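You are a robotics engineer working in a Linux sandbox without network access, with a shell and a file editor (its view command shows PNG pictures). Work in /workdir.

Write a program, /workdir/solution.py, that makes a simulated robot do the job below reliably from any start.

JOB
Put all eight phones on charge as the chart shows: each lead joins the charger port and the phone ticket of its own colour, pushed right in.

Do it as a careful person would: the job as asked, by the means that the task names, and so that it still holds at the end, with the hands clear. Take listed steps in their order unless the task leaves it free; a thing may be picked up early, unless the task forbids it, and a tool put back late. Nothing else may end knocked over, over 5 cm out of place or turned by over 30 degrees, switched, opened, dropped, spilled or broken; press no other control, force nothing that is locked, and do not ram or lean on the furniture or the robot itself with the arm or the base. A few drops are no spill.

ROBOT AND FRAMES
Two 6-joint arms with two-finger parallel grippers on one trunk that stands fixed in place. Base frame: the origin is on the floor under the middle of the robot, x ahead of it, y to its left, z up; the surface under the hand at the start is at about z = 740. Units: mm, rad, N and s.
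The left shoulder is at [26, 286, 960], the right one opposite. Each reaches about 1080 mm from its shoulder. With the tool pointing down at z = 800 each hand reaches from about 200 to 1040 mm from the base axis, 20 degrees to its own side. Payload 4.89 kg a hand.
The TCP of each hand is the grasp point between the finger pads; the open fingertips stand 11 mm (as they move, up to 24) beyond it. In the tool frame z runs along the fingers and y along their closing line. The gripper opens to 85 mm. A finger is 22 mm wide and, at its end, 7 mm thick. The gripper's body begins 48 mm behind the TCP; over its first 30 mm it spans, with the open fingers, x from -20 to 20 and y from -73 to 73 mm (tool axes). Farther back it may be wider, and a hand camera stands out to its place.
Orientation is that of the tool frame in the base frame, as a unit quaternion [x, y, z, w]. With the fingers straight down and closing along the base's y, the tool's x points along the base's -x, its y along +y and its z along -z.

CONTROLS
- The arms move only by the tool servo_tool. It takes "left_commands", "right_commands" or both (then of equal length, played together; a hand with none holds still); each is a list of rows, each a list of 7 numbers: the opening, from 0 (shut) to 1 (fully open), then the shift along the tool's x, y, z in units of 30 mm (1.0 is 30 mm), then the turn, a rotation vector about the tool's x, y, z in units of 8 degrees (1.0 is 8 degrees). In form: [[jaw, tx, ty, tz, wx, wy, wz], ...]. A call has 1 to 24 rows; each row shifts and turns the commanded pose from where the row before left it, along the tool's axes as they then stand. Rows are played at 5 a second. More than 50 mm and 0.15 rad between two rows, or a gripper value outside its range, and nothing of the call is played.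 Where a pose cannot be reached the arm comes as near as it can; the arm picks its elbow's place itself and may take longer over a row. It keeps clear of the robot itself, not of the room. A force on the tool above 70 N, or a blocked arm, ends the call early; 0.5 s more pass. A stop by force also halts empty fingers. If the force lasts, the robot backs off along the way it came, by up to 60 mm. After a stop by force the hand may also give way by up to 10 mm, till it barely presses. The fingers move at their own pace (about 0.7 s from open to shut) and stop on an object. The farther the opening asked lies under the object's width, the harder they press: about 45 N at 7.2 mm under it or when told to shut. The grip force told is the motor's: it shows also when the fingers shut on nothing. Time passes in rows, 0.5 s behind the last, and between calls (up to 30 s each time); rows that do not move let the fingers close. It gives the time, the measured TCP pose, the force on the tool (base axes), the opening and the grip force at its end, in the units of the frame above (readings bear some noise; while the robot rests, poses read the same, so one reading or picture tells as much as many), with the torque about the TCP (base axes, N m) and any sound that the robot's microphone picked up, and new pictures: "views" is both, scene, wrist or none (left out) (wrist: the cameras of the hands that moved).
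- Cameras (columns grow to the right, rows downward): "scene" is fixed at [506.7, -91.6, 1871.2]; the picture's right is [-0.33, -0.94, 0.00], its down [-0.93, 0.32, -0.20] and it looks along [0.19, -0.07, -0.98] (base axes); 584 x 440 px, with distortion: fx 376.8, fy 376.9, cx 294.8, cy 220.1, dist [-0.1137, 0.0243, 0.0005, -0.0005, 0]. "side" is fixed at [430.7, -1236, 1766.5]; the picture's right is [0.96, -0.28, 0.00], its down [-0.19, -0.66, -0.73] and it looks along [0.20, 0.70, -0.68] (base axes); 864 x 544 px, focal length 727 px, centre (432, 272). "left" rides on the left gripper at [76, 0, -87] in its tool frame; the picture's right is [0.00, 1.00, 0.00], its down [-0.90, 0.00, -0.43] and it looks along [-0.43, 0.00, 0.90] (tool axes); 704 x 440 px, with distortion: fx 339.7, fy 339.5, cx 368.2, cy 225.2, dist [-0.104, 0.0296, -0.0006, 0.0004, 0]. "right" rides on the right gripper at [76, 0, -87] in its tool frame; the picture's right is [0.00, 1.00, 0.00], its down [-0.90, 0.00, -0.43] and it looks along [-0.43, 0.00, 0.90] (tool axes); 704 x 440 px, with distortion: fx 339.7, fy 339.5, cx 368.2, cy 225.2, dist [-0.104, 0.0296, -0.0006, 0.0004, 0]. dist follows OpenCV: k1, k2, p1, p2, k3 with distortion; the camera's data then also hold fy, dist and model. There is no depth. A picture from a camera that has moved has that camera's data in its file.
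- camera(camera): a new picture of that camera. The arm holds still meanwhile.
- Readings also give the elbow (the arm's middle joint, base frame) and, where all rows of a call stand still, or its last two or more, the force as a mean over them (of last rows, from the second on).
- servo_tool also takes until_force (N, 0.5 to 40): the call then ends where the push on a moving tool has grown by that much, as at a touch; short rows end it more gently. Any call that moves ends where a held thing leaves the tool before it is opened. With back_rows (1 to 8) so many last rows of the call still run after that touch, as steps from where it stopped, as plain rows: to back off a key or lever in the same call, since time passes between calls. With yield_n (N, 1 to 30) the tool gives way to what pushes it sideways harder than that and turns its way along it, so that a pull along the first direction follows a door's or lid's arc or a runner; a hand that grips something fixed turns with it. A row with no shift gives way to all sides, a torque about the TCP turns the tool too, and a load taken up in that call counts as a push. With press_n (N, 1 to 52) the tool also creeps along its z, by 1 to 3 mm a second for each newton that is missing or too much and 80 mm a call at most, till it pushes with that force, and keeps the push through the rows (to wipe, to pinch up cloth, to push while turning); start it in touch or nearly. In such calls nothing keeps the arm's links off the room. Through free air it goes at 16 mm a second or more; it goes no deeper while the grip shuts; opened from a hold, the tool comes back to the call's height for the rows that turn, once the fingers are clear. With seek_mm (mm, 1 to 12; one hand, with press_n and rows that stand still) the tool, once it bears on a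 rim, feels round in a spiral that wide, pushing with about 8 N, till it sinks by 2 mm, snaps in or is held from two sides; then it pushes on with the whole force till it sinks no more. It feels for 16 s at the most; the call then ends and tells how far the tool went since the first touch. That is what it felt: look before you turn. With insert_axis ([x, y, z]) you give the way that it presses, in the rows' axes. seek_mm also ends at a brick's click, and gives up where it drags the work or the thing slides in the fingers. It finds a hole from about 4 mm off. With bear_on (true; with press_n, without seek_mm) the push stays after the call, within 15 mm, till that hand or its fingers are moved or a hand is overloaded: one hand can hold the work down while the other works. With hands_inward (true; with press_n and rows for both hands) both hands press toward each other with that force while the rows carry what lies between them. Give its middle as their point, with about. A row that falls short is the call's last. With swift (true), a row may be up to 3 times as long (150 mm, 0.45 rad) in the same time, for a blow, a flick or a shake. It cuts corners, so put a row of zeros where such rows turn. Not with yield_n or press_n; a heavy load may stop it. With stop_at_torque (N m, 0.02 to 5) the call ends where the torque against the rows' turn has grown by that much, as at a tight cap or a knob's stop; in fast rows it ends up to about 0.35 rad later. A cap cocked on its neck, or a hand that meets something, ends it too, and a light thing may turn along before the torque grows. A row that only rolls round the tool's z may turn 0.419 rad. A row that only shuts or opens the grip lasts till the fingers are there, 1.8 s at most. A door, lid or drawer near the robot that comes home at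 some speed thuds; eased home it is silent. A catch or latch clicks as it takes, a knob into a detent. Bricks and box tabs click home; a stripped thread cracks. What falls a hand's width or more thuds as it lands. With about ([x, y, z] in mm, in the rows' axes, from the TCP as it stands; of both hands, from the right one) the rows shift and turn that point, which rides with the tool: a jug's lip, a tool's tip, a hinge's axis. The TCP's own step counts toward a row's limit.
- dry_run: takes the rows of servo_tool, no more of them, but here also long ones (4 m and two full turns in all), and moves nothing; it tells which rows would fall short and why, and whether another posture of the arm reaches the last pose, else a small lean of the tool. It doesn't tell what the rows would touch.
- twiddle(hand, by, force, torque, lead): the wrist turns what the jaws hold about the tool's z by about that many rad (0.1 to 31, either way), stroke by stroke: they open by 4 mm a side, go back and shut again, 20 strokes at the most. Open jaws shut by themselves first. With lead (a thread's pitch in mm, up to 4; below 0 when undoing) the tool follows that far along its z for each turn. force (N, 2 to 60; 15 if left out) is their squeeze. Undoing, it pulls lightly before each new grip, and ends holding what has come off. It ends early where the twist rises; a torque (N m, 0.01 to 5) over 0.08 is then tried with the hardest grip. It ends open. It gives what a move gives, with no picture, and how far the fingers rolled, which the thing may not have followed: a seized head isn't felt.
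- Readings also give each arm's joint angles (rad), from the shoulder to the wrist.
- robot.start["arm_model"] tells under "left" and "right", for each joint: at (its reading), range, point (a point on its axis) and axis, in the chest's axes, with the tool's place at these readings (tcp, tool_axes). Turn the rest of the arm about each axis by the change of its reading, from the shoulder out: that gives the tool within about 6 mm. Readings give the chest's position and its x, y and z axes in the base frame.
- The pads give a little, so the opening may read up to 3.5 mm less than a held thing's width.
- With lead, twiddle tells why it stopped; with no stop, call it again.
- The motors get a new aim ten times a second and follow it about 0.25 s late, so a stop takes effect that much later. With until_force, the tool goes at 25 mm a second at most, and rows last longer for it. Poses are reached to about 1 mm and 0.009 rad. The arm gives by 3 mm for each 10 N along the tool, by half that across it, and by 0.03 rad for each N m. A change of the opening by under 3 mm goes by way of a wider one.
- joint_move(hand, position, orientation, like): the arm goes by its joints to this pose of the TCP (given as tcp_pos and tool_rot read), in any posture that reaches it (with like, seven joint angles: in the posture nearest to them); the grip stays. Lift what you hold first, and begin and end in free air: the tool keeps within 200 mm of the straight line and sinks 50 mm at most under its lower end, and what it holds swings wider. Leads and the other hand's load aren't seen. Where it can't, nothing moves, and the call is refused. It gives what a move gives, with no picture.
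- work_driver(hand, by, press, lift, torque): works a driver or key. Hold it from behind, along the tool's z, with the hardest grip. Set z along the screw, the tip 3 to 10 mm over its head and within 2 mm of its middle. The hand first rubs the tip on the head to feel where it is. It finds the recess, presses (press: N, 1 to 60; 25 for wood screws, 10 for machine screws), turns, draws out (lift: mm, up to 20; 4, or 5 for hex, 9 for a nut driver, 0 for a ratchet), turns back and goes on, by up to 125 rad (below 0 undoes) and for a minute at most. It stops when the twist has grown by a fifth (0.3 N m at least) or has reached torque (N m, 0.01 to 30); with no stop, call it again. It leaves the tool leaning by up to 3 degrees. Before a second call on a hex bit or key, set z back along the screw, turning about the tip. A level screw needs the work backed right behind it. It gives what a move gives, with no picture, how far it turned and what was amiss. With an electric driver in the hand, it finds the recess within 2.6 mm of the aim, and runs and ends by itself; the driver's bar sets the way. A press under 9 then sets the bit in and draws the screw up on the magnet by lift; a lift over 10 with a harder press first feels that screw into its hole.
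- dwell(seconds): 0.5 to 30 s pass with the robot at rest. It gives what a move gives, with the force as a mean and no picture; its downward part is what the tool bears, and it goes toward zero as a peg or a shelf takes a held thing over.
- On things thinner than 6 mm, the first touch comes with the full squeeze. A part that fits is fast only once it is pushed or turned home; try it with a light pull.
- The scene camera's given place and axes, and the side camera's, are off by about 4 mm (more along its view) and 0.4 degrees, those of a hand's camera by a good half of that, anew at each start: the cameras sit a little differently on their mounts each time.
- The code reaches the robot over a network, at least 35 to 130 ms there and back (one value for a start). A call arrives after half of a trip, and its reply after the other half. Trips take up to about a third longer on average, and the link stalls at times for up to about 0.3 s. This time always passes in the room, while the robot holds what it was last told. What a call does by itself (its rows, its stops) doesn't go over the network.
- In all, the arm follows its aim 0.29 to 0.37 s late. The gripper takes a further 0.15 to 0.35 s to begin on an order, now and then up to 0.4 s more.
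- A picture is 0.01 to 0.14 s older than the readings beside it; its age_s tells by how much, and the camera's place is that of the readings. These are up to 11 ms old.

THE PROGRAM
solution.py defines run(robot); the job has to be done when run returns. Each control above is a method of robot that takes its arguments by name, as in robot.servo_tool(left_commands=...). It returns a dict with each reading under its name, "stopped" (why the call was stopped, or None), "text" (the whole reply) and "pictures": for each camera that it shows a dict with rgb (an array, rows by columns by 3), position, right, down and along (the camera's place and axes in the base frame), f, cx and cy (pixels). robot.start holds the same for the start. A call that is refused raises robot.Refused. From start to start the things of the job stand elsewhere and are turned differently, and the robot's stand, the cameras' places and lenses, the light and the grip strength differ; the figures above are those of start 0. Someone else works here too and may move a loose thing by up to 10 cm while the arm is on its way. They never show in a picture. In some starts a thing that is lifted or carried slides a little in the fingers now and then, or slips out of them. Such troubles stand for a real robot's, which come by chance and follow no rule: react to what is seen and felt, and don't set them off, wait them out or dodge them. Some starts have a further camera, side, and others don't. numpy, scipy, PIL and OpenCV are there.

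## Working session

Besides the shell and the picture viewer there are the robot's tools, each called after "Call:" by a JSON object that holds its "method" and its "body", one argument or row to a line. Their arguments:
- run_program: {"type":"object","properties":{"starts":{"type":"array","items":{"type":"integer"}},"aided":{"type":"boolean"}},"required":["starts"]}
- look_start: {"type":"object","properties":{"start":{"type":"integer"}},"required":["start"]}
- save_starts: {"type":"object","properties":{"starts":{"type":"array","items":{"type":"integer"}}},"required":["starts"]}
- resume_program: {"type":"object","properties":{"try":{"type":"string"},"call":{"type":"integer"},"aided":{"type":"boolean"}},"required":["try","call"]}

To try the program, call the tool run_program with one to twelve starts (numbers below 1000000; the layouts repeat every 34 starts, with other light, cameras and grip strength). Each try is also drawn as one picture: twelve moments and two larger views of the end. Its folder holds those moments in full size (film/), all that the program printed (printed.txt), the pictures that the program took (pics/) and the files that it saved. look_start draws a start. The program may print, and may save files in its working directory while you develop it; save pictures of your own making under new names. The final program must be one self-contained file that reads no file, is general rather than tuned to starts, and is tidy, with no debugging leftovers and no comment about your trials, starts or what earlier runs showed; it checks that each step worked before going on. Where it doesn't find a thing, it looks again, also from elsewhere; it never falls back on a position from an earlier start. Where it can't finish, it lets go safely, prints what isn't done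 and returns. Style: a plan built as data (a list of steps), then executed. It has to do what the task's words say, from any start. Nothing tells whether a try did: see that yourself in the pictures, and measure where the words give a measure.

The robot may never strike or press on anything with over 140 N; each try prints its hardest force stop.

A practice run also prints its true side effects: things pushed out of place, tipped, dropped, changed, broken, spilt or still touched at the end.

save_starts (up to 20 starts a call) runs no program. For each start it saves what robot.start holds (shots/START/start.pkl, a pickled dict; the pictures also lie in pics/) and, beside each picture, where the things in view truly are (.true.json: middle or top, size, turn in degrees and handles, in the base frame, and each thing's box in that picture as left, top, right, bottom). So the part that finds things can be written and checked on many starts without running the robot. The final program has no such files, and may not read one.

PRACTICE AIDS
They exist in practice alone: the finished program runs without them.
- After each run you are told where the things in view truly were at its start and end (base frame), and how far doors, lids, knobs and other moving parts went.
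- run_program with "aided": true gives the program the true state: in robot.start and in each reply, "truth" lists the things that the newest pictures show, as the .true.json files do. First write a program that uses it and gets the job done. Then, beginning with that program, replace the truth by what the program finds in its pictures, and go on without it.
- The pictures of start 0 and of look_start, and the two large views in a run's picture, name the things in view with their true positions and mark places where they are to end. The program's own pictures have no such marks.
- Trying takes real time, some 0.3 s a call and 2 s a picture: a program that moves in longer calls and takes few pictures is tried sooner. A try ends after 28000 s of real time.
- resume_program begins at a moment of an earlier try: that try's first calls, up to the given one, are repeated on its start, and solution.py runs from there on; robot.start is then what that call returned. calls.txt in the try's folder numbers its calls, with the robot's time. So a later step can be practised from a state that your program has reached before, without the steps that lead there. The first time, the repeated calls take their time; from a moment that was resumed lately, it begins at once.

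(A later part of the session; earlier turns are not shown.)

Call:
{"method": "run_program", "body": {
  "starts": [264,244,220,256]
}}

```text
start 264: the program ran to its end; ended at 382 s after 215 calls; force stops 0; side effects: cb green lead a is still touched; picture: runs/030_start264/film.png
truly, at the start (base frame, mm): orange lead middle [737.0, -100.0, 742.0]; orange usb plug middle [723.0, 0.0, 744.0], turned -2.0 degrees; orange phone plug middle [759.0, -2.0, 743.0], turned -2.0 degrees; red lead middle [742.0, 75.0, 742.0]; red usb plug middle [767.0, 168.0, 744.0], turned -15.0 degrees; red phone plug middle [802.0, 162.0, 744.0], turned -15.0 degrees; yellow lead middle [729.0, -257.0, 743.0]; yellow usb plug middle [771.0, -351.0, 744.0], turned -148.0 degrees; yellow phone plug middle [798.0, -328.0, 743.0], turned -146.0 degrees; blue lead middle [635.0, 171.0, 742.0]; blue usb plug middle [647.0, 272.0, 744.0], turned -17.0 degrees; blue phone plug middle [681.0, 261.0, 743.0], turned -17.0 degrees; green lead middle [698.0, -515.0, 744.0]; green usb plug middle [745.0, -605.0, 744.0], turned -142.0 degrees; green phone plug middle [775.0, -585.0, 744.0], turned -142.0 degrees; pink lead middle [663.0, -215.0, 743.0]
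truly, at the end (base frame, mm): orange lead middle [766.0, 359.0, 743.0]; orange usb plug middle [864.0, 455.0, 745.0], turned -54.0 degrees; orange phone plug middle [815.0, 232.0, 743.0], turned -151.0 degrees; red lead middle [794.0, 85.0, 779.0]; red usb plug middle [819.0, 27.0, 770.0], turned -90.0 degrees; red phone plug middle [901.0, 63.0, 814.0], turned -90.0 degrees; yellow lead middle [777.0, -6.0, 768.0]; yellow usb plug middle [819.0, -63.0, 770.0], turned -90.0 degrees; yellow phone plug middle [896.0, -11.0, 811.0], turned -90.0 degrees; blue lead middle [635.0, 171.0, 742.0]; blue usb plug middle [647.0, 272.0, 744.0], turned -17.0 degrees; blue phone plug middle [681.0, 261.0, 743.0], turned -17.0 degrees; green lead middle [680.0, -48.0, 842.0]; green usb plug middle [773.0, -60.0, 945.0], turned -90.0 degrees; green phone plug middle [660.0, 70.0, 748.0], turned 32.0 degrees; pink lead middle [865.0, -573.0, 746.0]
plug_in pink charger: other leads crowd the plug
^^^^^^^^^^^^^^^^^
  File "solution.py", line 937, in move
    return self.play(rows + [np.zeros(6)] * rest, **options)
           ~~~~~~~~~^^^^^^^^^^^^^^^^^^^^^^^^^^^^^^^^^^^^^^^^
  File "solution.py", line 922, in play
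    self.reading = self.note(self.robot.servo_tool(**{f"{self.hand}_commands": rows[first:first + 24]}, **options))
                             ~~~~~~~~~~~~~~~~~~~~~^^^^^^^^^^^^^^^^^^^^^^^^^^^^^^^^^^^^^^^^^^^^^^^^^^^^^^^^^^^^^^^^
  File "solution.py", line 1855, in call
    if s.n >= LIMIT: raise KeyError("limit")
                     ^^^^^^^^^^^^^^^^^^^^^^^
KeyError: 'limit'

troubles 1 real 630 cpu 50

start 244: the program ran to its end; ended at 399 s after 215 calls; force stops 0; side effects: cb green lead a is still touched; picture: runs/030_start244/film.png
truly, at the start (base frame, mm): orange lead middle [638.0, -104.0, 742.0]; orange usb plug middle [626.0, -4.0, 744.0], turned -4.0 degrees; orange phone plug middle [662.0, -6.0, 743.0], turned -4.0 degrees; red lead middle [659.0, 110.0, 742.0]; red usb plug middle [622.0, 205.0, 744.0], turned 11.0 degrees; red phone plug middle [657.0, 214.0, 744.0], turned 11.0 degrees; yellow lead middle [766.0, -314.0, 772.0]; yellow usb plug middle [723.0, -394.0, 744.0], turned 167.0 degrees; yellow phone plug middle [759.0, -402.0, 744.0], turned 167.0 degrees; blue lead middle [519.0, 137.0, 742.0]; blue usb plug middle [536.0, 236.0, 744.0], turned -20.0 degrees; blue phone plug middle [570.0, 224.0, 743.0], turned -20.0 degrees; green lead middle [608.0, -366.0, 742.0]; green usb plug middle [642.0, -462.0, 744.0], turned -150.0 degrees; green phone plug middle [674.0, -446.0, 744.0], turned -150.0 degrees; pink lead middle [552.0, -181.0, 743.0]
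truly, at the end (base frame, mm): orange lead middle [668.0, 359.0, 743.0]; orange usb plug middle [765.0, 455.0, 745.0], turned -53.0 degrees; orange phone plug middle [717.0, 233.0, 743.0], turned -151.0 degrees; red lead middle [694.0, 10.0, 770.0]; red usb plug middle [719.0, 27.0, 770.0], turned -90.0 degrees; red phone plug middle [801.0, 64.0, 814.0], turned -90.0 degrees; yellow lead middle [766.0, -314.0, 772.0]; yellow usb plug middle [723.0, -394.0, 744.0], turned 167.0 degrees; yellow phone plug middle [759.0, -402.0, 744.0], turned 167.0 degrees; blue lead middle [519.0, 137.0, 742.0]; blue usb plug middle [536.0, 236.0, 744.0], turned -20.0 degrees; blue phone plug middle [570.0, 224.0, 743.0], turned -20.0 degrees; green lead middle [729.0, -657.0, 744.0]; green usb plug middle [769.0, -528.0, 745.0], turned -15.0 degrees; green phone plug middle [592.0, -677.0, 745.0], turned 93.0 degrees; pink lead middle [640.0, -685.0, 743.0]
set_aside purple charger: something is in the fingers' way
set_aside purple charger: something is in the fingers' way
^^^^^^^^^^^^^^^^^
  File "solution.py", line 937, in move
    return self.play(rows + [np.zeros(6)] * rest, **options)
           ~~~~~~~~~^^^^^^^^^^^^^^^^^^^^^^^^^^^^^^^^^^^^^^^^
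  File "solution.py", line 922, in play
    self.reading = self.note(self.robot.servo_tool(**{f"{self.hand}_commands": rows[first:first + 24]}, **options))
                             ~~~~~~~~~~~~~~~~~~~~~^^^^^^^^^^^^^^^^^^^^^^^^^^^^^^^^^^^^^^^^^^^^^^^^^^^^^^^^^^^^^^^^
  File "solution.py", line 1855, in call
    if s.n >= LIMIT: raise KeyError("limit")
                     ^^^^^^^^^^^^^^^^^^^^^^^
KeyError: 'limit'

troubles 2 real 600 cpu 52

start 220: the program ran to its end; ended at 396 s after 215 calls; force stops 0; side effects: none; picture: runs/030_start220/film.png
truly, at the start (base frame, mm): orange lead middle [792.0, -54.0, 742.0]; orange usb plug middle [770.0, 45.0, 744.0], turned 2.0 degrees; orange phone plug middle [806.0, 46.0, 743.0], turned 2.0 degrees; red lead middle [717.0, 74.0, 742.0]; red usb plug middle [717.0, 177.0, 744.0], turned -28.0 degrees; red phone plug middle [750.0, 162.0, 744.0], turned -28.0 degrees; yellow lead middle [775.0, -286.0, 742.0]; yellow usb plug middle [732.0, -377.0, 744.0], turned 165.0 degrees; yellow phone plug middle [766.0, -386.0, 743.0], turned 165.0 degrees; blue lead middle [654.0, 113.0, 742.0]; blue usb plug middle [582.0, 184.0, 744.0], turned 35.0 degrees; blue phone plug middle [612.0, 205.0, 743.0], turned 35.0 degrees; green lead middle [682.0, -536.0, 742.0]; green usb plug middle [705.0, -637.0, 744.0], turned -142.0 degrees; green phone plug middle [735.0, -617.0, 744.0], turned -142.0 degrees; pink lead middle [642.0, -266.0, 742.0]
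truly, at the end (base frame, mm): orange lead middle [768.0, 306.0, 743.0]; orange usb plug middle [865.0, 406.0, 745.0], turned -52.0 degrees; orange phone plug middle [816.0, 179.0, 743.0], turned -152.0 degrees; red lead middle [717.0, 74.0, 742.0]; red usb plug middle [717.0, 177.0, 744.0], turned -28.0 degrees; red phone plug middle [750.0, 162.0, 744.0], turned -28.0 degrees; yellow lead middle [725.0, -763.0, 743.0]; yellow usb plug middle [825.0, -676.0, 745.0], turned -37.0 degrees; yellow phone plug middle [613.0, -691.0, 743.0], turned 49.0 degrees; blue lead middle [654.0, 113.0, 742.0]; blue usb plug middle [582.0, 184.0, 744.0], turned 35.0 degrees; blue phone plug middle [612.0, 205.0, 743.0], turned 35.0 degrees; green lead middle [703.0, -634.0, 743.0]; green usb plug middle [824.0, -571.0, 745.0], turned -41.0 degrees; green phone plug middle [598.0, -550.0, 744.0], turned 57.0 degrees; pink lead middle [790.0, -257.0, 769.0]
^^^^^^^^^^^^^^^^^
  File "solution.py", line 937, in move
    return self.play(rows + [np.zeros(6)] * rest, **options)
           ~~~~~~~~~^^^^^^^^^^^^^^^^^^^^^^^^^^^^^^^^^^^^^^^^
  File "solution.py", line 922, in play
    self.reading = self.note(self.robot.servo_tool(**{f"{self.hand}_commands": rows[first:first + 24]}, **options))
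                             ~~~~~~~~~~~~~~~~~~~~~^^^^^^^^^^^^^^^^^^^^^^^^^^^^^^^^^^^^^^^^^^^^^^^^^^^^^^^^^^^^^^^^
  File "solution.py", line 1855, in call
    if s.n >= LIMIT: raise KeyError("limit")
                     ^^^^^^^^^^^^^^^^^^^^^^^
KeyError: 'limit'

troubles 0 real 637 cpu 59

start 256: the program ran to its end; ended at 426 s after 215 calls; force stops 0; side effects: cb white lead b is still touched; picture: runs/030_start256/film.png
truly, at the start (base frame, mm): orange lead middle [773.0, -14.0, 742.0]; orange usb plug middle [770.0, 87.0, 744.0], turned -9.0 degrees; orange phone plug middle [806.0, 81.0, 743.0], turned -9.0 degrees; red lead middle [719.0, 102.0, 742.0]; red usb plug middle [764.0, 193.0, 744.0], turned -36.0 degrees; red phone plug middle [794.0, 174.0, 744.0], turned -36.0 degrees; yellow lead middle [714.0, -175.0, 744.0]; yellow usb plug middle [755.0, -269.0, 745.0], turned -147.0 degrees; yellow phone plug middle [785.0, -245.0, 743.0], turned -147.0 degrees; blue lead middle [682.0, 205.0, 742.0]; blue usb plug middle [662.0, 305.0, 744.0], turned 1.0 degrees; blue phone plug middle [698.0, 305.0, 743.0], turned 1.0 degrees; green lead middle [696.0, -394.0, 744.0]; green usb plug middle [731.0, -487.0, 744.0], turned -148.0 degrees; green phone plug middle [765.0, -475.0, 744.0], turned -150.0 degrees; pink lead middle [684.0, -170.0, 744.0]
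truly, at the end (base frame, mm): orange lead middle [755.0, -4.0, 742.0]; orange usb plug middle [773.0, 95.0, 744.0], turned -26.0 degrees; orange phone plug middle [806.0, 83.0, 743.0], turned -16.0 degrees; red lead middle [649.0, 430.0, 743.0]; red usb plug middle [783.0, 442.0, 745.0], turned -94.0 degrees; red phone plug middle [613.0, 297.0, 744.0], turned 172.0 degrees; yellow lead middle [615.0, -597.0, 748.0]; yellow usb plug middle [620.0, -497.0, 745.0], turned 173.0 degrees; yellow phone plug middle [572.0, -514.0, 746.0], turned -145.0 degrees; blue lead middle [727.0, 313.0, 743.0]; blue usb plug middle [845.0, 243.0, 745.0], turned -128.0 degrees; blue phone plug middle [618.0, 233.0, 743.0], turned 134.0 degrees; green lead middle [703.0, -587.0, 743.0]; green usb plug middle [825.0, -525.0, 745.0], turned -54.0 degrees; green phone plug middle [594.0, -499.0, 744.0], turned 44.0 degrees; pink lead middle [715.0, -710.0, 744.0]
set_aside orange charger: the left hand was stopped in row 8 (left hand): the held thing left the tool; the commanded pose is now the measured one
lution.py", line 1558, in release
    arm.grip(width + 8)
    ~~~~~~~~^^^^^^^^^^^
  File "solution.py", line 956, in grip
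    self.play([np.zeros(6)])
    ~~~~~~~~~^^^^^^^^^^^^^^^
  File "solution.py", line 922, in play
    self.reading = self.note(self.robot.servo_tool(**{f"{self.hand}_commands": rows[first:first + 24]}, **options))
                             ~~~~~~~~~~~~~~~~~~~~~^^^^^^^^^^^^^^^^^^^^^^^^^^^^^^^^^^^^^^^^^^^^^^^^^^^^^^^^^^^^^^^^
  File "solution.py", line 1855, in call
    if s.n >= LIMIT: raise KeyError("limit")
                     ^^^^^^^^^^^^^^^^^^^^^^^
KeyError: 'limit'

troubles 1 real 656 cpu 81
```

```bash
cd /workdir && ls && ls runs | tail -20 && wc -l dev/*.py && cat build.sh
```

```text
build.sh
dev
mk.sh
old
pics
runs
shots
solution.py
start0
tmp
027_start209
027_start215
027_start220
028_start209
029_start238
029_start240
029_start242
029_start244
029_start245
029_start246
029_start247
029_start253
029_start255
029_start256
029_start258
029_start264
030_start220
030_start244
030_start256
030_start264
    40 dev/base0.py
    49 dev/geo.py
   370 dev/p1_base.py
   364 dev/p2_plug.py
    59 dev/p3_phone.py
   169 dev/p4_arm.py
   881 dev/p5_job.py
    36 dev/tools.py
    40 dev/x_debug.py
   104 dev/x_edge.py
    52 dev/x_hang.py
    19 dev/x_survey.py
    19 dev/x_tol.py
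  2202 total
#!/bin/bash
cd /workdir
if [ "$1" = final ]; then cat dev/p[0-9]_*.py | grep -v '#D$' > solution.py; else cat dev/p[0-9]_*.py dev/x_debug.py > solution.py; fi
python -m pyflakes solution.py 2>/dev/null; python -c "import solution" && wc -l solution.py
```

```bash
cd /workdir && cat dev/p5_job.py
```

```text
# ---------------------------------------------------------------- the job

# Hand poses (x, y, height, heading, lean) for pictures, in the site's frame.
CHARGER_VIEWS = {"left": ((-70, 230, 150, -50, 10), (30, 230, 135, -10, 30), (-60, 130, 135, 20, 25)),
                 "right": ((-60, 60, 135, -40, 10), (30, 110, 135, 0, 30), (30, -30, 135, 0, 30),
                           (30, -200, 135, 0, 30), (-60, -120, 135, 45, 10))}
TABLE_VIEWS = ((-40, -380, 280), (-170, -400, 310), (-170, -130, 310), (-170, 130, 310), (-170, 400, 310), (-40, 380, 280))
FAR_VIEWS = ((-190, 600, 280), (-190, -600, 280), (20, 120, 280), (20, -120, 280))
PLUG_VIEWS = tuple((45, y, 175) for y in (235, 140, 45, -50, -145, -240))
SEARCH = ((0, 0), (0, 0), (0, 1.7), (0, -1.7), (1.7, 0), (-1.7, 0), (0, 3.4), (0, -3.4))   # sideways and up, at a socket
FRONT_GRIP = -6.0       # the fingers' middle behind the front face of a plug that is to be handed over
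ENDS = ("charger", "phone")
OTHER_END = dict(zip(ENDS, ENDS[::-1]))

Load = namedtuple("Load", "arm hold colour end lay")    # a lead in a hand; lay is the pose that the plug had


def staleness(spot, tried):
    """What speaks against a spot near those that have been tried before."""
    return sum(80 * np.exp(-np.sum((spot - earlier) ** 2) / 50 ** 2) for earlier in tried)


class Job:
    """What is known of the table, and the moves that work on it."""

    def __init__(self, robot):
        self.robot = robot
        self.sounds = []
        self.arms = [Arm(robot, hand, self.sounds) for hand in HANDS]   # the one at work comes first
        self.site = self.map = None
        self.shifts = cycle((0, 35, -35))   # sideways, for each new look at the sockets
        self.sockets = {}       # this and the next eight go by plug, which is (colour, end)
        self.expected = {}      # where it was last seen or left
        self.sighted = {}       # as the last survey showed it, and not yet looked for
        self.seated = set()
        self.silent = set()     # seated, but it didn't click
        self.doubtful = set()   # seated, but it doesn't look right in
        self.presses = Counter()    # how often it was pushed again since it was seated
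        self.stuck = set()      # can't be taken where it lies
        self.missed = set()     # didn't find its socket
        self.sides = {}         # this and the rest go by colour; the side that the lead bends to
        self.landings = {colour: [] for colour in COLOURS}
        self.pinches = {colour: [] for colour in COLOURS}
        self.moves = Counter()
        self.setbacks = Counter()

    def loc(self, pose):  #D
        return None if pose is None else np.r_[self.site.to_local(pose[:3]) + [0, 0, 30], pose[3:]]  #D

    def unfinished(self):
        return [colour for colour in COLOURS if any((colour, end) not in self.seated for end in ENDS)]

    def loose(self):
        return [colour for colour in COLOURS if all((colour, end) not in self.seated for end in ENDS)]

    def heard(self, word, since=0):
        return any(word in sound for sound in self.sounds[since:])

    def note_seated(self, colour, end):
        socket = self.sockets[colour, end]
        shape = SHAPES[socket.kind]
        half = np.array([0, shape.width / 2, shape.thick / 2])
        self.site.boxes[colour, end] = socket.place + np.array([[-shape.length - SLEEVE[0], 0, 0] - half, half])
        self.expected[colour, end] = self.site.to_base(socket.place)
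        self.seated.add((colour, end))

    def note_unseated(self, colour, end):
        del self.site.boxes[colour, end]
        self.presses[colour, end] = 0
        for plugs in (self.seated, self.silent, self.doubtful):
            plugs.discard((colour, end))

    # ------------------------------------------------------------ getting about

    def partner(self, arm):
        return next(other for other in self.arms if other is not arm)

    def rest(self, arm):
        if np.linalg.norm(arm.pose[:3] - arm.rest[:3]) > 20:
            arm.travel(arm.rest, self.site.table + TRAVEL_HEIGHT)
        self.arms.sort(key=lambda each: each is arm)

    def travel(self, arm, pose):
        """Takes an empty hand to a pose, with the other one out of its way."""
        self.rest(self.partner(arm))
        arm.travel(pose, self.site.table + TRAVEL_HEIGHT)

    def look_from(self, *place):
        """A picture by the arm at work, or by the other if that gets much nearer to the place."""
        pose = self.site.pose(*place)

        def shortfall(arm):
            return np.linalg.norm(arm.nearest(pose)[:2] - pose[:2]) + (0 if arm is self.arms[0] else 35)

        arm = min(self.arms, key=shortfall)
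        self.travel(arm, pose)
        return arm.look()

    def home_of(self, socket):
        """The pose of a plug that is right in."""
        return np.r_[self.site.to_base(socket.place), self.site.heading, 0, 0]

    def held_at(self, hold, x, y, height, heading=0.0):
        """The hand's pose with the held plug at that place of the site."""
        return hand_for(self.site.pose(x, y, height, heading), hold)

    def where(self, load):
        """The held plug's x, y, height and heading in the site."""
        plug = plug_in_hand(load.arm.pose, load.hold)
        return np.r_[self.site.to_local(plug[:3]) + PORT_HEIGHT * UP, plug[3] - self.site.heading]

    def carry(self, load, *places, step=35.0, **options):
        load.arm.go(*[self.held_at(load.hold, *place) for place in places], step=step, **options)

    def lean_for(self, arm, socket):
        """The least lean with which the arm gets a plug into the socket, or None."""
        home = self.home_of(socket._replace(place=socket.place + [6, 0, 0]))
        return next((lean for lean in (0, 6, 12, 18) if arm.reaches(raised(hand_for(home, hold_at(lean)), 15))), None)

    def awkwardness(self, arm, plug, socket):
        """How badly an arm is placed to get a plug to a socket; under 20 is no trouble."""
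        lean = self.lean_for(self.partner(arm) if on_edge(plug) else arm, socket)
        hold = hold_at(0, back=FRONT_GRIP) if on_edge(plug) else hold_at(lean_against(plug, lean or 0))
        pose = raised(arm.unwound(hand_for(plug, hold)), 40)
        short = np.abs(arm.nearest(pose) - pose)
        return 100 * short[:2].sum() + 2 * short[3] + (60 if lean is None else lean)

    def arm_to_take(self, plug, socket):
        return min(self.arms, key=lambda arm: self.awkwardness(arm, plug, socket))

    # ------------------------------------------------------------ looking

    def locate_charger(self):
        """Finds the charger roughly, from the first pictures or else from new ones."""
        pictures = self.robot.start["pictures"]
        table = self.robot.start["chest position"][2] - 220
        site = spot_charger([View(pictures[name]) for name in ("left", "right", "scene")], table) if self.site is None else None
        self.site = Site(self.arms[0].shoulder[0] + 680, 0, table + PORT_HEIGHT, 0)
        site = site or spot_charger([self.look_from(40, y, 330) for y in (300, 0, -300)], table)
        if site is None:
            raise Trouble("the charger wasn't found")
        self.site = site

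    def measure_sockets(self):
        """Measures the charger, the hands' cameras and the phones from close by."""
        views, shift = {}, next(self.shifts)
        for arm in sorted(self.arms, key=lambda each: each.hand):
            views[arm.hand] = []
            for x, y, *rest in CHARGER_VIEWS[arm.hand]:
                self.travel(arm, self.site.pose(x, y + shift, *rest))
                views[arm.hand].append(arm.look())
        site, mounts, agree = fit_charger(views, self.site)
        log('site', site.origin, site.heading, agree, mounts)  #D
        if agree < 0.5:
            raise Trouble("the charger's labels weren't seen clearly")
        phones = {}
        for colour in COLOURS:
            phones[colour] = find_phone(views["left"] + views["right"], site, colour, phones.values())
        for arm in self.arms:
            arm.mount, arm.site = mounts[arm.hand], site
        for colour in COLOURS:
            self.sockets[colour, "charger"] = Socket(np.array([0.0, port_y(colour), 0.0]), "usb")
            self.sockets[colour, "phone"] = phones[colour]
        self.site, self.map = site, TableMap(site)

    def measure_phone(self, colour):
        """Measures one phone's socket anew."""
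        self.missed.discard((colour, "phone"))
        socket = self.sockets[colour, "phone"]
        views = [self.look_from(30, socket.place[1] + aside, 135, 0, 30) for aside in (45, -45)]
        socket, contrast = fit_socket(views, self.site, socket, (8, 8, 1))
        log('refit', self.sockets[colour, "phone"].place, socket.place, contrast)  #D
        if contrast > 0.8:
            self.sockets[colour, "phone"] = socket

    def survey_leads(self):
        """Maps the leads, and notes where the USB plugs of the loose ones seem to lie."""
        views = [self.look_from(*place) for place in TABLE_VIEWS[::1 if self.arms[0].hand == "right" else -1]]
        self.map.update(views)
        for colour in self.loose():
            course = self.map.course(colour)
            middle = self.site.to_base(course.mean(0) if len(course) else np.zeros(3))
            found = []
            for view in sorted(views, key=lambda view: np.linalg.norm(view.place - middle)):
                if all(sighting.score < 0.8 for sighting in found):
                    found += spot_plugs(view, self.site, colour, "usb")
            if found:
                sighting = self.sighted[colour, "charger"] = max(found, key=lambda each: each.score)
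                self.sides.setdefault(colour, self.map.bend_side(colour, self.site.local_pose(sighting.pose)))
        log('survey', {c: np.r_[self.loc(s.pose)[[0, 1, 3]], s.score, self.sides[c]] for (c, _), s in self.sighted.items()})  #D

    def inspect_plugs(self):
        """Looks whether the seated plugs are all there and right in."""
        if self.heard("pop"):
            self.presses.clear()
        self.sounds.clear()
        views = [self.look_from(*place) for place in PLUG_VIEWS]
        self.doubtful = {plug for plug in self.seated
                         if not looks_seated(views, plug[0], self.sockets[plug].kind, self.home_of(self.sockets[plug]))}

    def sightings(self, colour, end):
        """Where the plug may be: where it was seen or left, then wherever new pictures show it."""
        kind = self.sockets[colour, end].kind
        if (colour, end) in self.sighted:
            sighting = self.sighted.pop((colour, end))
            self.expected[colour, end] = sighting.pose[:3]
            yield sighting
        x, y, _ = self.site.to_local(self.expected.get((colour, end), self.site.to_base([-165, port_y(colour), 0])))
        places = sorted(TABLE_VIEWS + FAR_VIEWS, key=lambda place: np.hypot(place[0] - x, place[1] - y))
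        places = places if colour in self.loose() else [(-40, y, 260)] + places[:2]
        for index, place in enumerate([(min(x, 0) + 15, y, 230)] + places):
            found = spot_plugs(self.look_from(*place), self.site, colour, kind)
            yield from [sighting for sighting in found[:2] if sighting.score > (0.4 if index < 2 else 0.55)]

    def is_other_end(self, views, colour, end, sighting):
        """Whether the lead's other plug explains a sighting better."""
        if sighting.score > 0.85 or colour not in self.loose():
            return False
        kind, middle = self.sockets[colour, OTHER_END[end]].kind, middle_of(sighting.pose, self.sockets[colour, end].kind)
        other = measure_plug(views, self.site, colour, kind, middle, 8)
        log('rival', self.loc(other.pose), other.score)  #D
        return other.score > sighting.score and np.linalg.norm((middle_of(other.pose, kind) - middle)[:2]) < 8

    def find(self, colour, end):
        """Brings a hand over the plug; gives the plug's pose and the close pictures of it."""
        socket = self.sockets[colour, end]
        tried = []
        for rough in self.sightings(colour, end):
            near = middle_of(rough.pose, socket.kind)
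            if sum(np.linalg.norm(near - other) < 12 for other in tried) > (rough.score > 0.7):
                continue
            tried.append(near)
            arm = self.arm_to_take(rough.pose, socket)
            arm.opening = SHAPES[socket.kind].width + 10
            above = arm.unwound(np.r_[near[:2], self.site.table + TRAVEL_HEIGHT, rough.pose[3], 0, 0])
            views = []
            for ahead, aside in ((0, 40), (12, -30)):
                self.travel(arm, np.r_[placed(above, [ahead, aside, 0]), above[3:]])
                views.append(arm.look())
            plug, agree = measure_plug(views, self.site, colour, socket.kind, near)
            log('sight', arm.hand, self.loc(rough.pose), rough.score, '->', self.loc(plug), agree)  #D
            if agree > 0.3 and self.is_other_end(views, colour, end, Sighting(plug, agree)):
                continue
            if agree > 0.3:
                self.expected[colour, end] = plug[:3]
            if agree > 0.5:
                return plug, views
        raise Stuck("the plug wasn't found")

    # ------------------------------------------------------------ choosing
    # A lead that is lifted from under a finished one tears that out. So no lead is plugged in while
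    # another lies where its loop will be; if there is no other way, one of them is set aside first.

    def in_loop(self, colour, places):
        """Which of the places lie where that lead's loop will be."""
        low, high = sorted(self.sockets[colour, end].place[1] for end in ENDS)
        return (places[..., 0] > -LOOP_ROOM[0]) & (np.abs(places[..., 1] - (low + high) / 2) < (high - low) / 2 + LOOP_ROOM[1])

    def blockers(self, colour, least=32):
        """The loose leads of which at least so many square mm lie where that lead's loop will be."""
        return {other for other in self.loose() if other != colour and self.moves[other] < 3
                and self.in_loop(colour, self.map.course(other)).sum() * self.map.CELL ** 2 > least}

    def landing_spots(self, colour):
        """Places (x, y) for the phone plug to land while the USB plug goes to its port.

        With them come their own costs, and what each other lead adds to these.
        """
        side, socket = self.sides.get(colour, 1.0), self.sockets[colour, "phone"]
        spots, costs = [], []
        for angle, reach in product(range(-50, 51, 5), STRETCH + np.array([-15, 0, 15])):
            way = attitude(180 - angle)[:2, 0]
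            spot = [0, port_y(colour)] + reach * way
            if spot[0] > TABLE_FRONT + 38:
                plug = self.site.pose(*spot, 4, 180 - angle - (CURL - 15) * side)
                cost = self.awkwardness(self.arm_to_take(plug, socket), plug, socket)
                costs.append(cost + staleness(spot, self.landings[colour]) + 0.4 * abs(angle - 25 * side) + 0.3 * abs(reach - STRETCH))
< truncated lines 280-586 >
...een them.

        What is held in the air, away from all sockets, is brought down to the table first.
        """
        width = float(arm.read("grip_width"))
        if width > 1 and min(arm.pose[2] - self.site.table, self.site.room_round(arm.pose[:3])) > 65:
            x, y, _ = self.site.to_local(arm.pose[:3])
            spot = np.r_[self.site.to_base([np.clip(x, -170, -110), y, 0])[:2], arm.pose[2:4], 0, 0]
            log('LOWERING', self.loc(arm.pose))  #D
            arm.move(spot, raised(spot, self.site.table + FINGER_REACH + 6 - spot[2]), step=20, until_force=8)
        arm.grip(width + 8)
        wide = raised(arm.pose, 12)
        if arm.pose[2] < self.site.table + FINGER_REACH + 15 and self.room_for(wide, WIDE_OPENING) > 3:
            arm.move(wide, rest=0)
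            arm.grip(WIDE_OPENING)

    def let_go(self):
        """Frees the hands and lifts them clear."""
        for arm in self.arms:
            if arm.opening == 0:
                self.release(arm)
            if self.site and arm.pose[2] < self.site.table + TRAVEL_HEIGHT - 20:
                arm.move(raised(arm.pose, self.site.table + TRAVEL_HEIGHT - arm.pose[2]), step=30)

    # ------------------------------------------------------------ carrying
    # A loose lead is lifted till it hangs free and is laid down stretched, so it neither twists nor sweeps others along.

    def lift(self, load):
        x, y, height, heading = self.where(load)
        loose = load.colour in self.loose()
        if height < (FLIGHT_HEIGHT if loose else 110) - 20:
            self.carry(load, (x, y, FLIGHT_HEIGHT if loose else 110, heading), step=45 if loose else 35, rest=0)
        if loose:
            self.map.leads[load.colour][:] = 0
            self.stuck -= set(product(self.loose(), ENDS))

    def land(self, load, spot, goal, heading=0.0):
        """Sets the hanging plug down at a spot, and brings the held one part of the way to a goal."""
        over = spot - attitude(heading)[:2, :2] @ np.multiply(HANG, [1, self.sides.get(load.colour, 1.0)])
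        self.carry(load, (*over, FLIGHT_HEIGHT, heading), step=45, rest=5)
        self.carry(load, (*over, TOUCH_HEIGHT, heading), (*(0.3 * over + 0.7 * goal), 205, heading))
        self.expected[load.colour, OTHER_END[load.end]] = self.site.to_base([*spot, 4 - PORT_HEIGHT])

    def crest(self, load, heading):
        """The top of the way between a socket and the table, for a plug that lies with that heading and is fast at its other end."""
        return -110, self.sockets[load.colour, OTHER_END[load.end]].place[1] + np.clip(heading, -70, 70), 180, 0.3 * heading

    def lay_down(self, load):
        """Lays the held lead in a clear place."""
        self.lift(load)
        if load.colour in self.loose():
            x, y, heading = self.clear_strip(load)
            way = heading - SPRING * self.sides.get(load.colour, 1.0)
            self.land(load, [x, y] - STRETCH * attitude(way)[:2, 0], np.array([x, y]), way)
        else:
            x, y, heading = self.clear_spot(load)
            way = [self.crest(load, heading)] if self.where(load)[0] > -60 else []
            self.carry(load, *way, (x, y, 110, heading), rest=0)
        self.set_down(load, x, y, heading)

    def fly_to_port(self, load):
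        """Brings a loose lead's USB plug before its port, leaving the other plug lying in the open behind it."""
        port = port_y(load.colour)
        self.carry(load, (-125, port, FLIGHT_HEIGHT), step=45)
        view = load.arm.look()
        self.map.update([view])
        blockers = self.blockers(load.colour, least=450)
        if blockers and self.setbacks[load.colour] < 2:
            raise Trouble(f"the {min(blockers)} lead lies where its loop will be")
        spots, costs, added = self.landing_spots(load.colour)
        spot = spots[sum(added.values(), costs).argmin()]
        self.landings[load.colour].append(spot)
        beside = port + self.way_down(view, load.colour)
        log('landing', spot, sum(added.values(), costs).min(), 'side', self.sides.get(load.colour), 'aside', beside - port)  #D
        self.land(load, spot, np.array([-26, port]))
        load = self.check_hold(load)
        self.carry(load, (-26, beside, 75), (-21, beside, PORT_HEIGHT), rest=0)
        return load

    def swing_to_socket(self, load):
        """Brings the free end of a lead before its socket in a high arch."""
        socket = self.sockets[load.colour, load.end]
        x, y, z = socket.place + [-SHAPES[socket.kind].tip, 0, PORT_HEIGHT]
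        self.carry(load, self.crest(load, self.where(load)[3]), (x - 30, y, 130))
        load = self.check_hold(load)
        self.carry(load, (x - 12, y, z + 12), rest=0)
        return load

    # ------------------------------------------------------------ pushing

    def gap(self, load):
        """How far the held plug still has to go."""
        return self.sockets[load.colour, load.end].place[0] - self.where(load)[0]

    def slide(self, load, distance, **options):
        """Moves the held plug along the way in."""
        return load.arm.move(load.arm.pose + distance * np.r_[self.site.axes[:, 0], 0, 0, 0], **options)

    def push(self, load, force, beyond):
        """Pushes with up to that force; tells whether the plug snapped home."""
        since = len(self.sounds)
        self.slide(load, self.gap(load) + beyond, step=1.5, until_force=force)
        log('push', self.gap(load), load.arm.read('contact_force'), self.sounds[since:], bool(load.arm.reading['stopped']))  #D
        return self.heard("snap", since)

    def enter(self, load, aside, up):
        """Lines the tip up in short steps and moves it gently into the socket; tells whether it went in."""
        socket = self.sockets[load.colour, load.end]
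        x, y, z = socket.place + [-SHAPES[socket.kind].tip, aside, PORT_HEIGHT + up]
        for before in (7.0, 4.0, 3.0, 2.5):
            self.carry(load, (x - before, y, z), step=12)
            log('ready', (aside, up), self.where(load) - (x - before, y, z, 0))  #D
            if before < 7 and np.abs(self.where(load)[1:3] - [y, z]).max() < 0.5:
                break
        if (aside, up) == (0, 0): load.arm.look()  #D
        load.arm.move(self.held_at(load.hold, x + 7.0, y, z), step=1.3, until_force=10)
        log('enter', self.where(load) - (x, y, z, 0), load.arm.read('contact_force'), bool(load.arm.reading['stopped']))  #D
        return self.where(load)[0] > x + 2.7

    def push_in(self, load):
        """Feels for the hole and pushes the plug till it snaps home.

        A plug that is part of the way into a phone is left there: drawing it back would draw the phone along.
        """
        plug, since = (load.colour, load.end), len(self.sounds)
        if any(self.enter(load, *offset) for offset in SEARCH):
            if self.heard("snap", since) or self.push(load, 20, 6.0):
                return self.note_seated(*plug)
            if load.end == "phone":
                self.note_seated(*plug)
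                self.silent.add(plug)
                raise Trouble("the plug didn't click")
        self.slide(load, self.gap(load) - SHAPES[self.sockets[plug].kind].tip - 8, step=4)
        self.missed.add(plug)
        raise Trouble("the plug didn't go in")

    def deliver(self, load):
        """Takes the held plug into its socket, or else lays it down again."""
        try:
            self.lift(load)
            if on_edge(load.lay):
                load = self.hand_over(load)
            self.push_in(self.fly_to_port(load) if load.colour in self.loose() else self.swing_to_socket(load))
        except Trouble as trouble:
            log('FAILED', trouble)  #D
            if load.arm.read("grip_width") > 1 and (load.colour, load.end) not in self.seated:
                self.lay_down(load)
            raise trouble

    # ------------------------------------------------------------ the steps that move a lead

    def move_plug(self, colour, end, plug, views):
        """Takes a plug with whichever arm gets at it best, and lays it in a clear place."""
        arm = self.arm_to_take(plug * [1, 1, 1, 1, 1, 0], self.sockets[colour, end])
        self.lay_down(self.take(arm, colour, end, plug, views, lean_against(plug, 0)))

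    def plug_in(self, colour, end):
        """Finds a plug and takes it into its socket. If no arm can do that from where it lies, it is laid elsewhere first."""
        socket = self.sockets[colour, end]
        for _ in range(4):
            plug, views = self.find(colour, end)
            arm = self.arm_to_take(plug, socket)
            if self.awkwardness(arm, plug, socket) >= 60:
                self.move_plug(colour, end, plug, views)
            elif on_edge(plug):
                return self.deliver(self.take(arm, colour, end, plug, views, 0, [FRONT_GRIP]))
            else:
                return self.deliver(self.take(arm, colour, end, plug, views, lean_against(plug, self.lean_for(arm, socket))))
        raise Stuck("no arm gets the plug to its socket")

    def set_aside(self, colour, end):
        self.move_plug(colour, end, *self.find(colour, end))
        self.moves[colour] += 1

    def part_cables(self, colour):
        """Opens the fingers just over a USB plug, to brush aside any cable that is trapped behind it."""
        socket = self.sockets[colour, "charger"]
        arm = self.arm_to_take(self.home_of(socket), socket)
        pose = hand_for(self.home_of(socket), hold_at(0, -SHAPES["usb"].thick / 2 - 1.5, FINGER_WIDTH / 2 + 2))
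        arm.opening = 1.0
        self.travel(arm, raised(pose, 24))
        arm.move(pose, step=3, until_force=5)
        log('part', arm.pose - pose, arm.read('contact_force'))  #D
        arm.look()  #D
        arm.grip(SHAPES["usb"].width + 12)
        arm.look()  #D

    def press_home(self, colour, end):
        """Takes a new grip on a plug that may not be right in, and pushes."""
        self.presses[colour, end] += 1
        if end == "charger":
            self.part_cables(colour)
        if self.push(self.take_seated(colour, end), 28, 11.0):
            self.silent.discard((colour, end))
        if (colour, end) in self.silent:
            raise Trouble("the plug didn't click")

    def land_again(self, colour):
        """Draws the USB plug out and brings it in anew, so that the phone plug comes to lie elsewhere."""
        self.stuck.discard((colour, "phone"))
        load = self.take_seated(colour, "charger")
        if load.arm.read("grip_width") > SHAPES["usb"].width + 1:
            raise Trouble("a cable is caught between the fingers")
        if not self.slide(load, -SHAPES["usb"].tip - 8, step=3, until_force=35):
            raise Trouble("the plug didn't come out")
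        self.note_unseated(colour, "charger")
        x, y, _ = self.site.to_local(self.expected[colour, "phone"])
        self.carry(load, (-30, port_y(colour), 110), (min(x - HANG[0], -60), y, 250), rest=0)
        self.deliver(load)

    def free_lead(self, colour):
        """Takes a loose lead by its cable and lays it in the open."""
        self.stuck.discard((colour, "charger"))
        self.sighted.pop((colour, "charger"), None)
        near = self.expected.get((colour, "charger"), self.site.to_base([-165, port_y(colour), 0]))
        x, y, _ = self.site.to_local(near)
        views = [self.look_from(min(x - 50, -90) + ahead, y + aside, 250) for ahead, aside in ((-50, 0), (30, 65), (30, -65))]
        arm, pose, opening = self.plan_pinch(views, colour, near)
        self.pinches[colour].append(pose[:2])
        if not 0.8 < self.reach_down(arm, pose, opening, 4.0) < 14:
            raise Trouble("the fingers missed the cable")
        self.lay_down(Load(arm, hold_at(0, depth=2, back=40), colour, "charger", pose))

    def park(self):
        for arm in list(self.arms):
            self.rest(arm)


# ---------------------------------------------------------------- the plan

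Step = namedtuple("Step", "action arguments", defaults=[()])
MOST_ROUNDS = 50
MOST_SETBACKS = 12
MOST_PRESSES = 2


def plan_looking(job):
    """The steps that bring the knowledge of the table up to date."""
    if not job.sockets:
        return [Step(Job.locate_charger), Step(Job.measure_sockets), Step(Job.survey_leads)]
    plan = [Step(Job.measure_phone, (colour,)) for colour, end in sorted(job.missed) if end == "phone"]
    if job.heard("pop") or job.doubtful or not job.unfinished():
        plan.append(Step(Job.inspect_plugs))
    return plan + [Step(Job.survey_leads)] * bool(job.loose())


def plan_work(job):
    """The steps that remain, up to the first that lays a loose lead elsewhere. Begun leads come first."""
    hopeful = [colour for colour in COLOURS if job.setbacks[colour] < MOST_SETBACKS]
    plan = [Step(Job.press_home, plug) for plug in sorted(job.doubtful | job.silent) if job.presses[plug] < MOST_PRESSES]
    begun = tuple((colour, False) for colour in job.unfinished() if colour in hopeful and colour not in job.loose())
    for index, (colour, aside) in enumerate(begun + job.order([colour for colour in job.loose() if colour in hopeful])):
        if index == 0 and colour in job.loose() and (colour, "charger") in job.stuck:
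            return plan + [Step(Job.free_lead, (colour,))]
        if aside:
            return plan + [Step(Job.set_aside, (colour, "charger"))]
        if (colour, "charger") in job.seated and (colour, "phone") in job.stuck:
            plan.append(Step(Job.land_again, (colour,)))
        plan += [Step(Job.plug_in, (colour, end)) for end in ENDS if (colour, end) not in job.seated]
    return plan


def execute(job, plan):
    """Runs the steps up to the first that fails, freeing the hands after each; tells whether all worked."""
    for action, arguments in plan:
        log('==', action.__name__, *arguments)  #D
        try:
            try:
                action(job, *arguments)
            finally:
                job.let_go()
        except (Trouble, job.robot.Refused) as trouble:
            log('TROUBLE', trouble)  #D
            print(f"{' '.join((action.__name__, *arguments))}: {trouble}")
            job.setbacks.update(arguments[:1])
            if isinstance(trouble, Stuck) and arguments not in job.seated:
                job.stuck.add(arguments)
            return False
    return True


def run(robot):
    robot = Spy(robot)  #D
    job = Job(robot)
    for _ in range(MOST_ROUNDS):
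        if execute(job, plan_looking(job)):
            plan = plan_work(job)
            if not plan:
                break
            execute(job, plan)
    if job.seated: job.look_from(-60, 0, 330)  #D
    execute(job, [Step(Job.park)])
    undone = {"Not plugged in": set(product(COLOURS, ENDS)) - job.seated, "Not surely right in": job.doubtful | job.silent}
    lines = [f"{what}: " + ", ".join(f"{colour} at the {end}" for colour, end in sorted(plugs))
             for what, plugs in undone.items() if plugs]
    print("\n".join(lines) or "All eight phones are on charge.")
```

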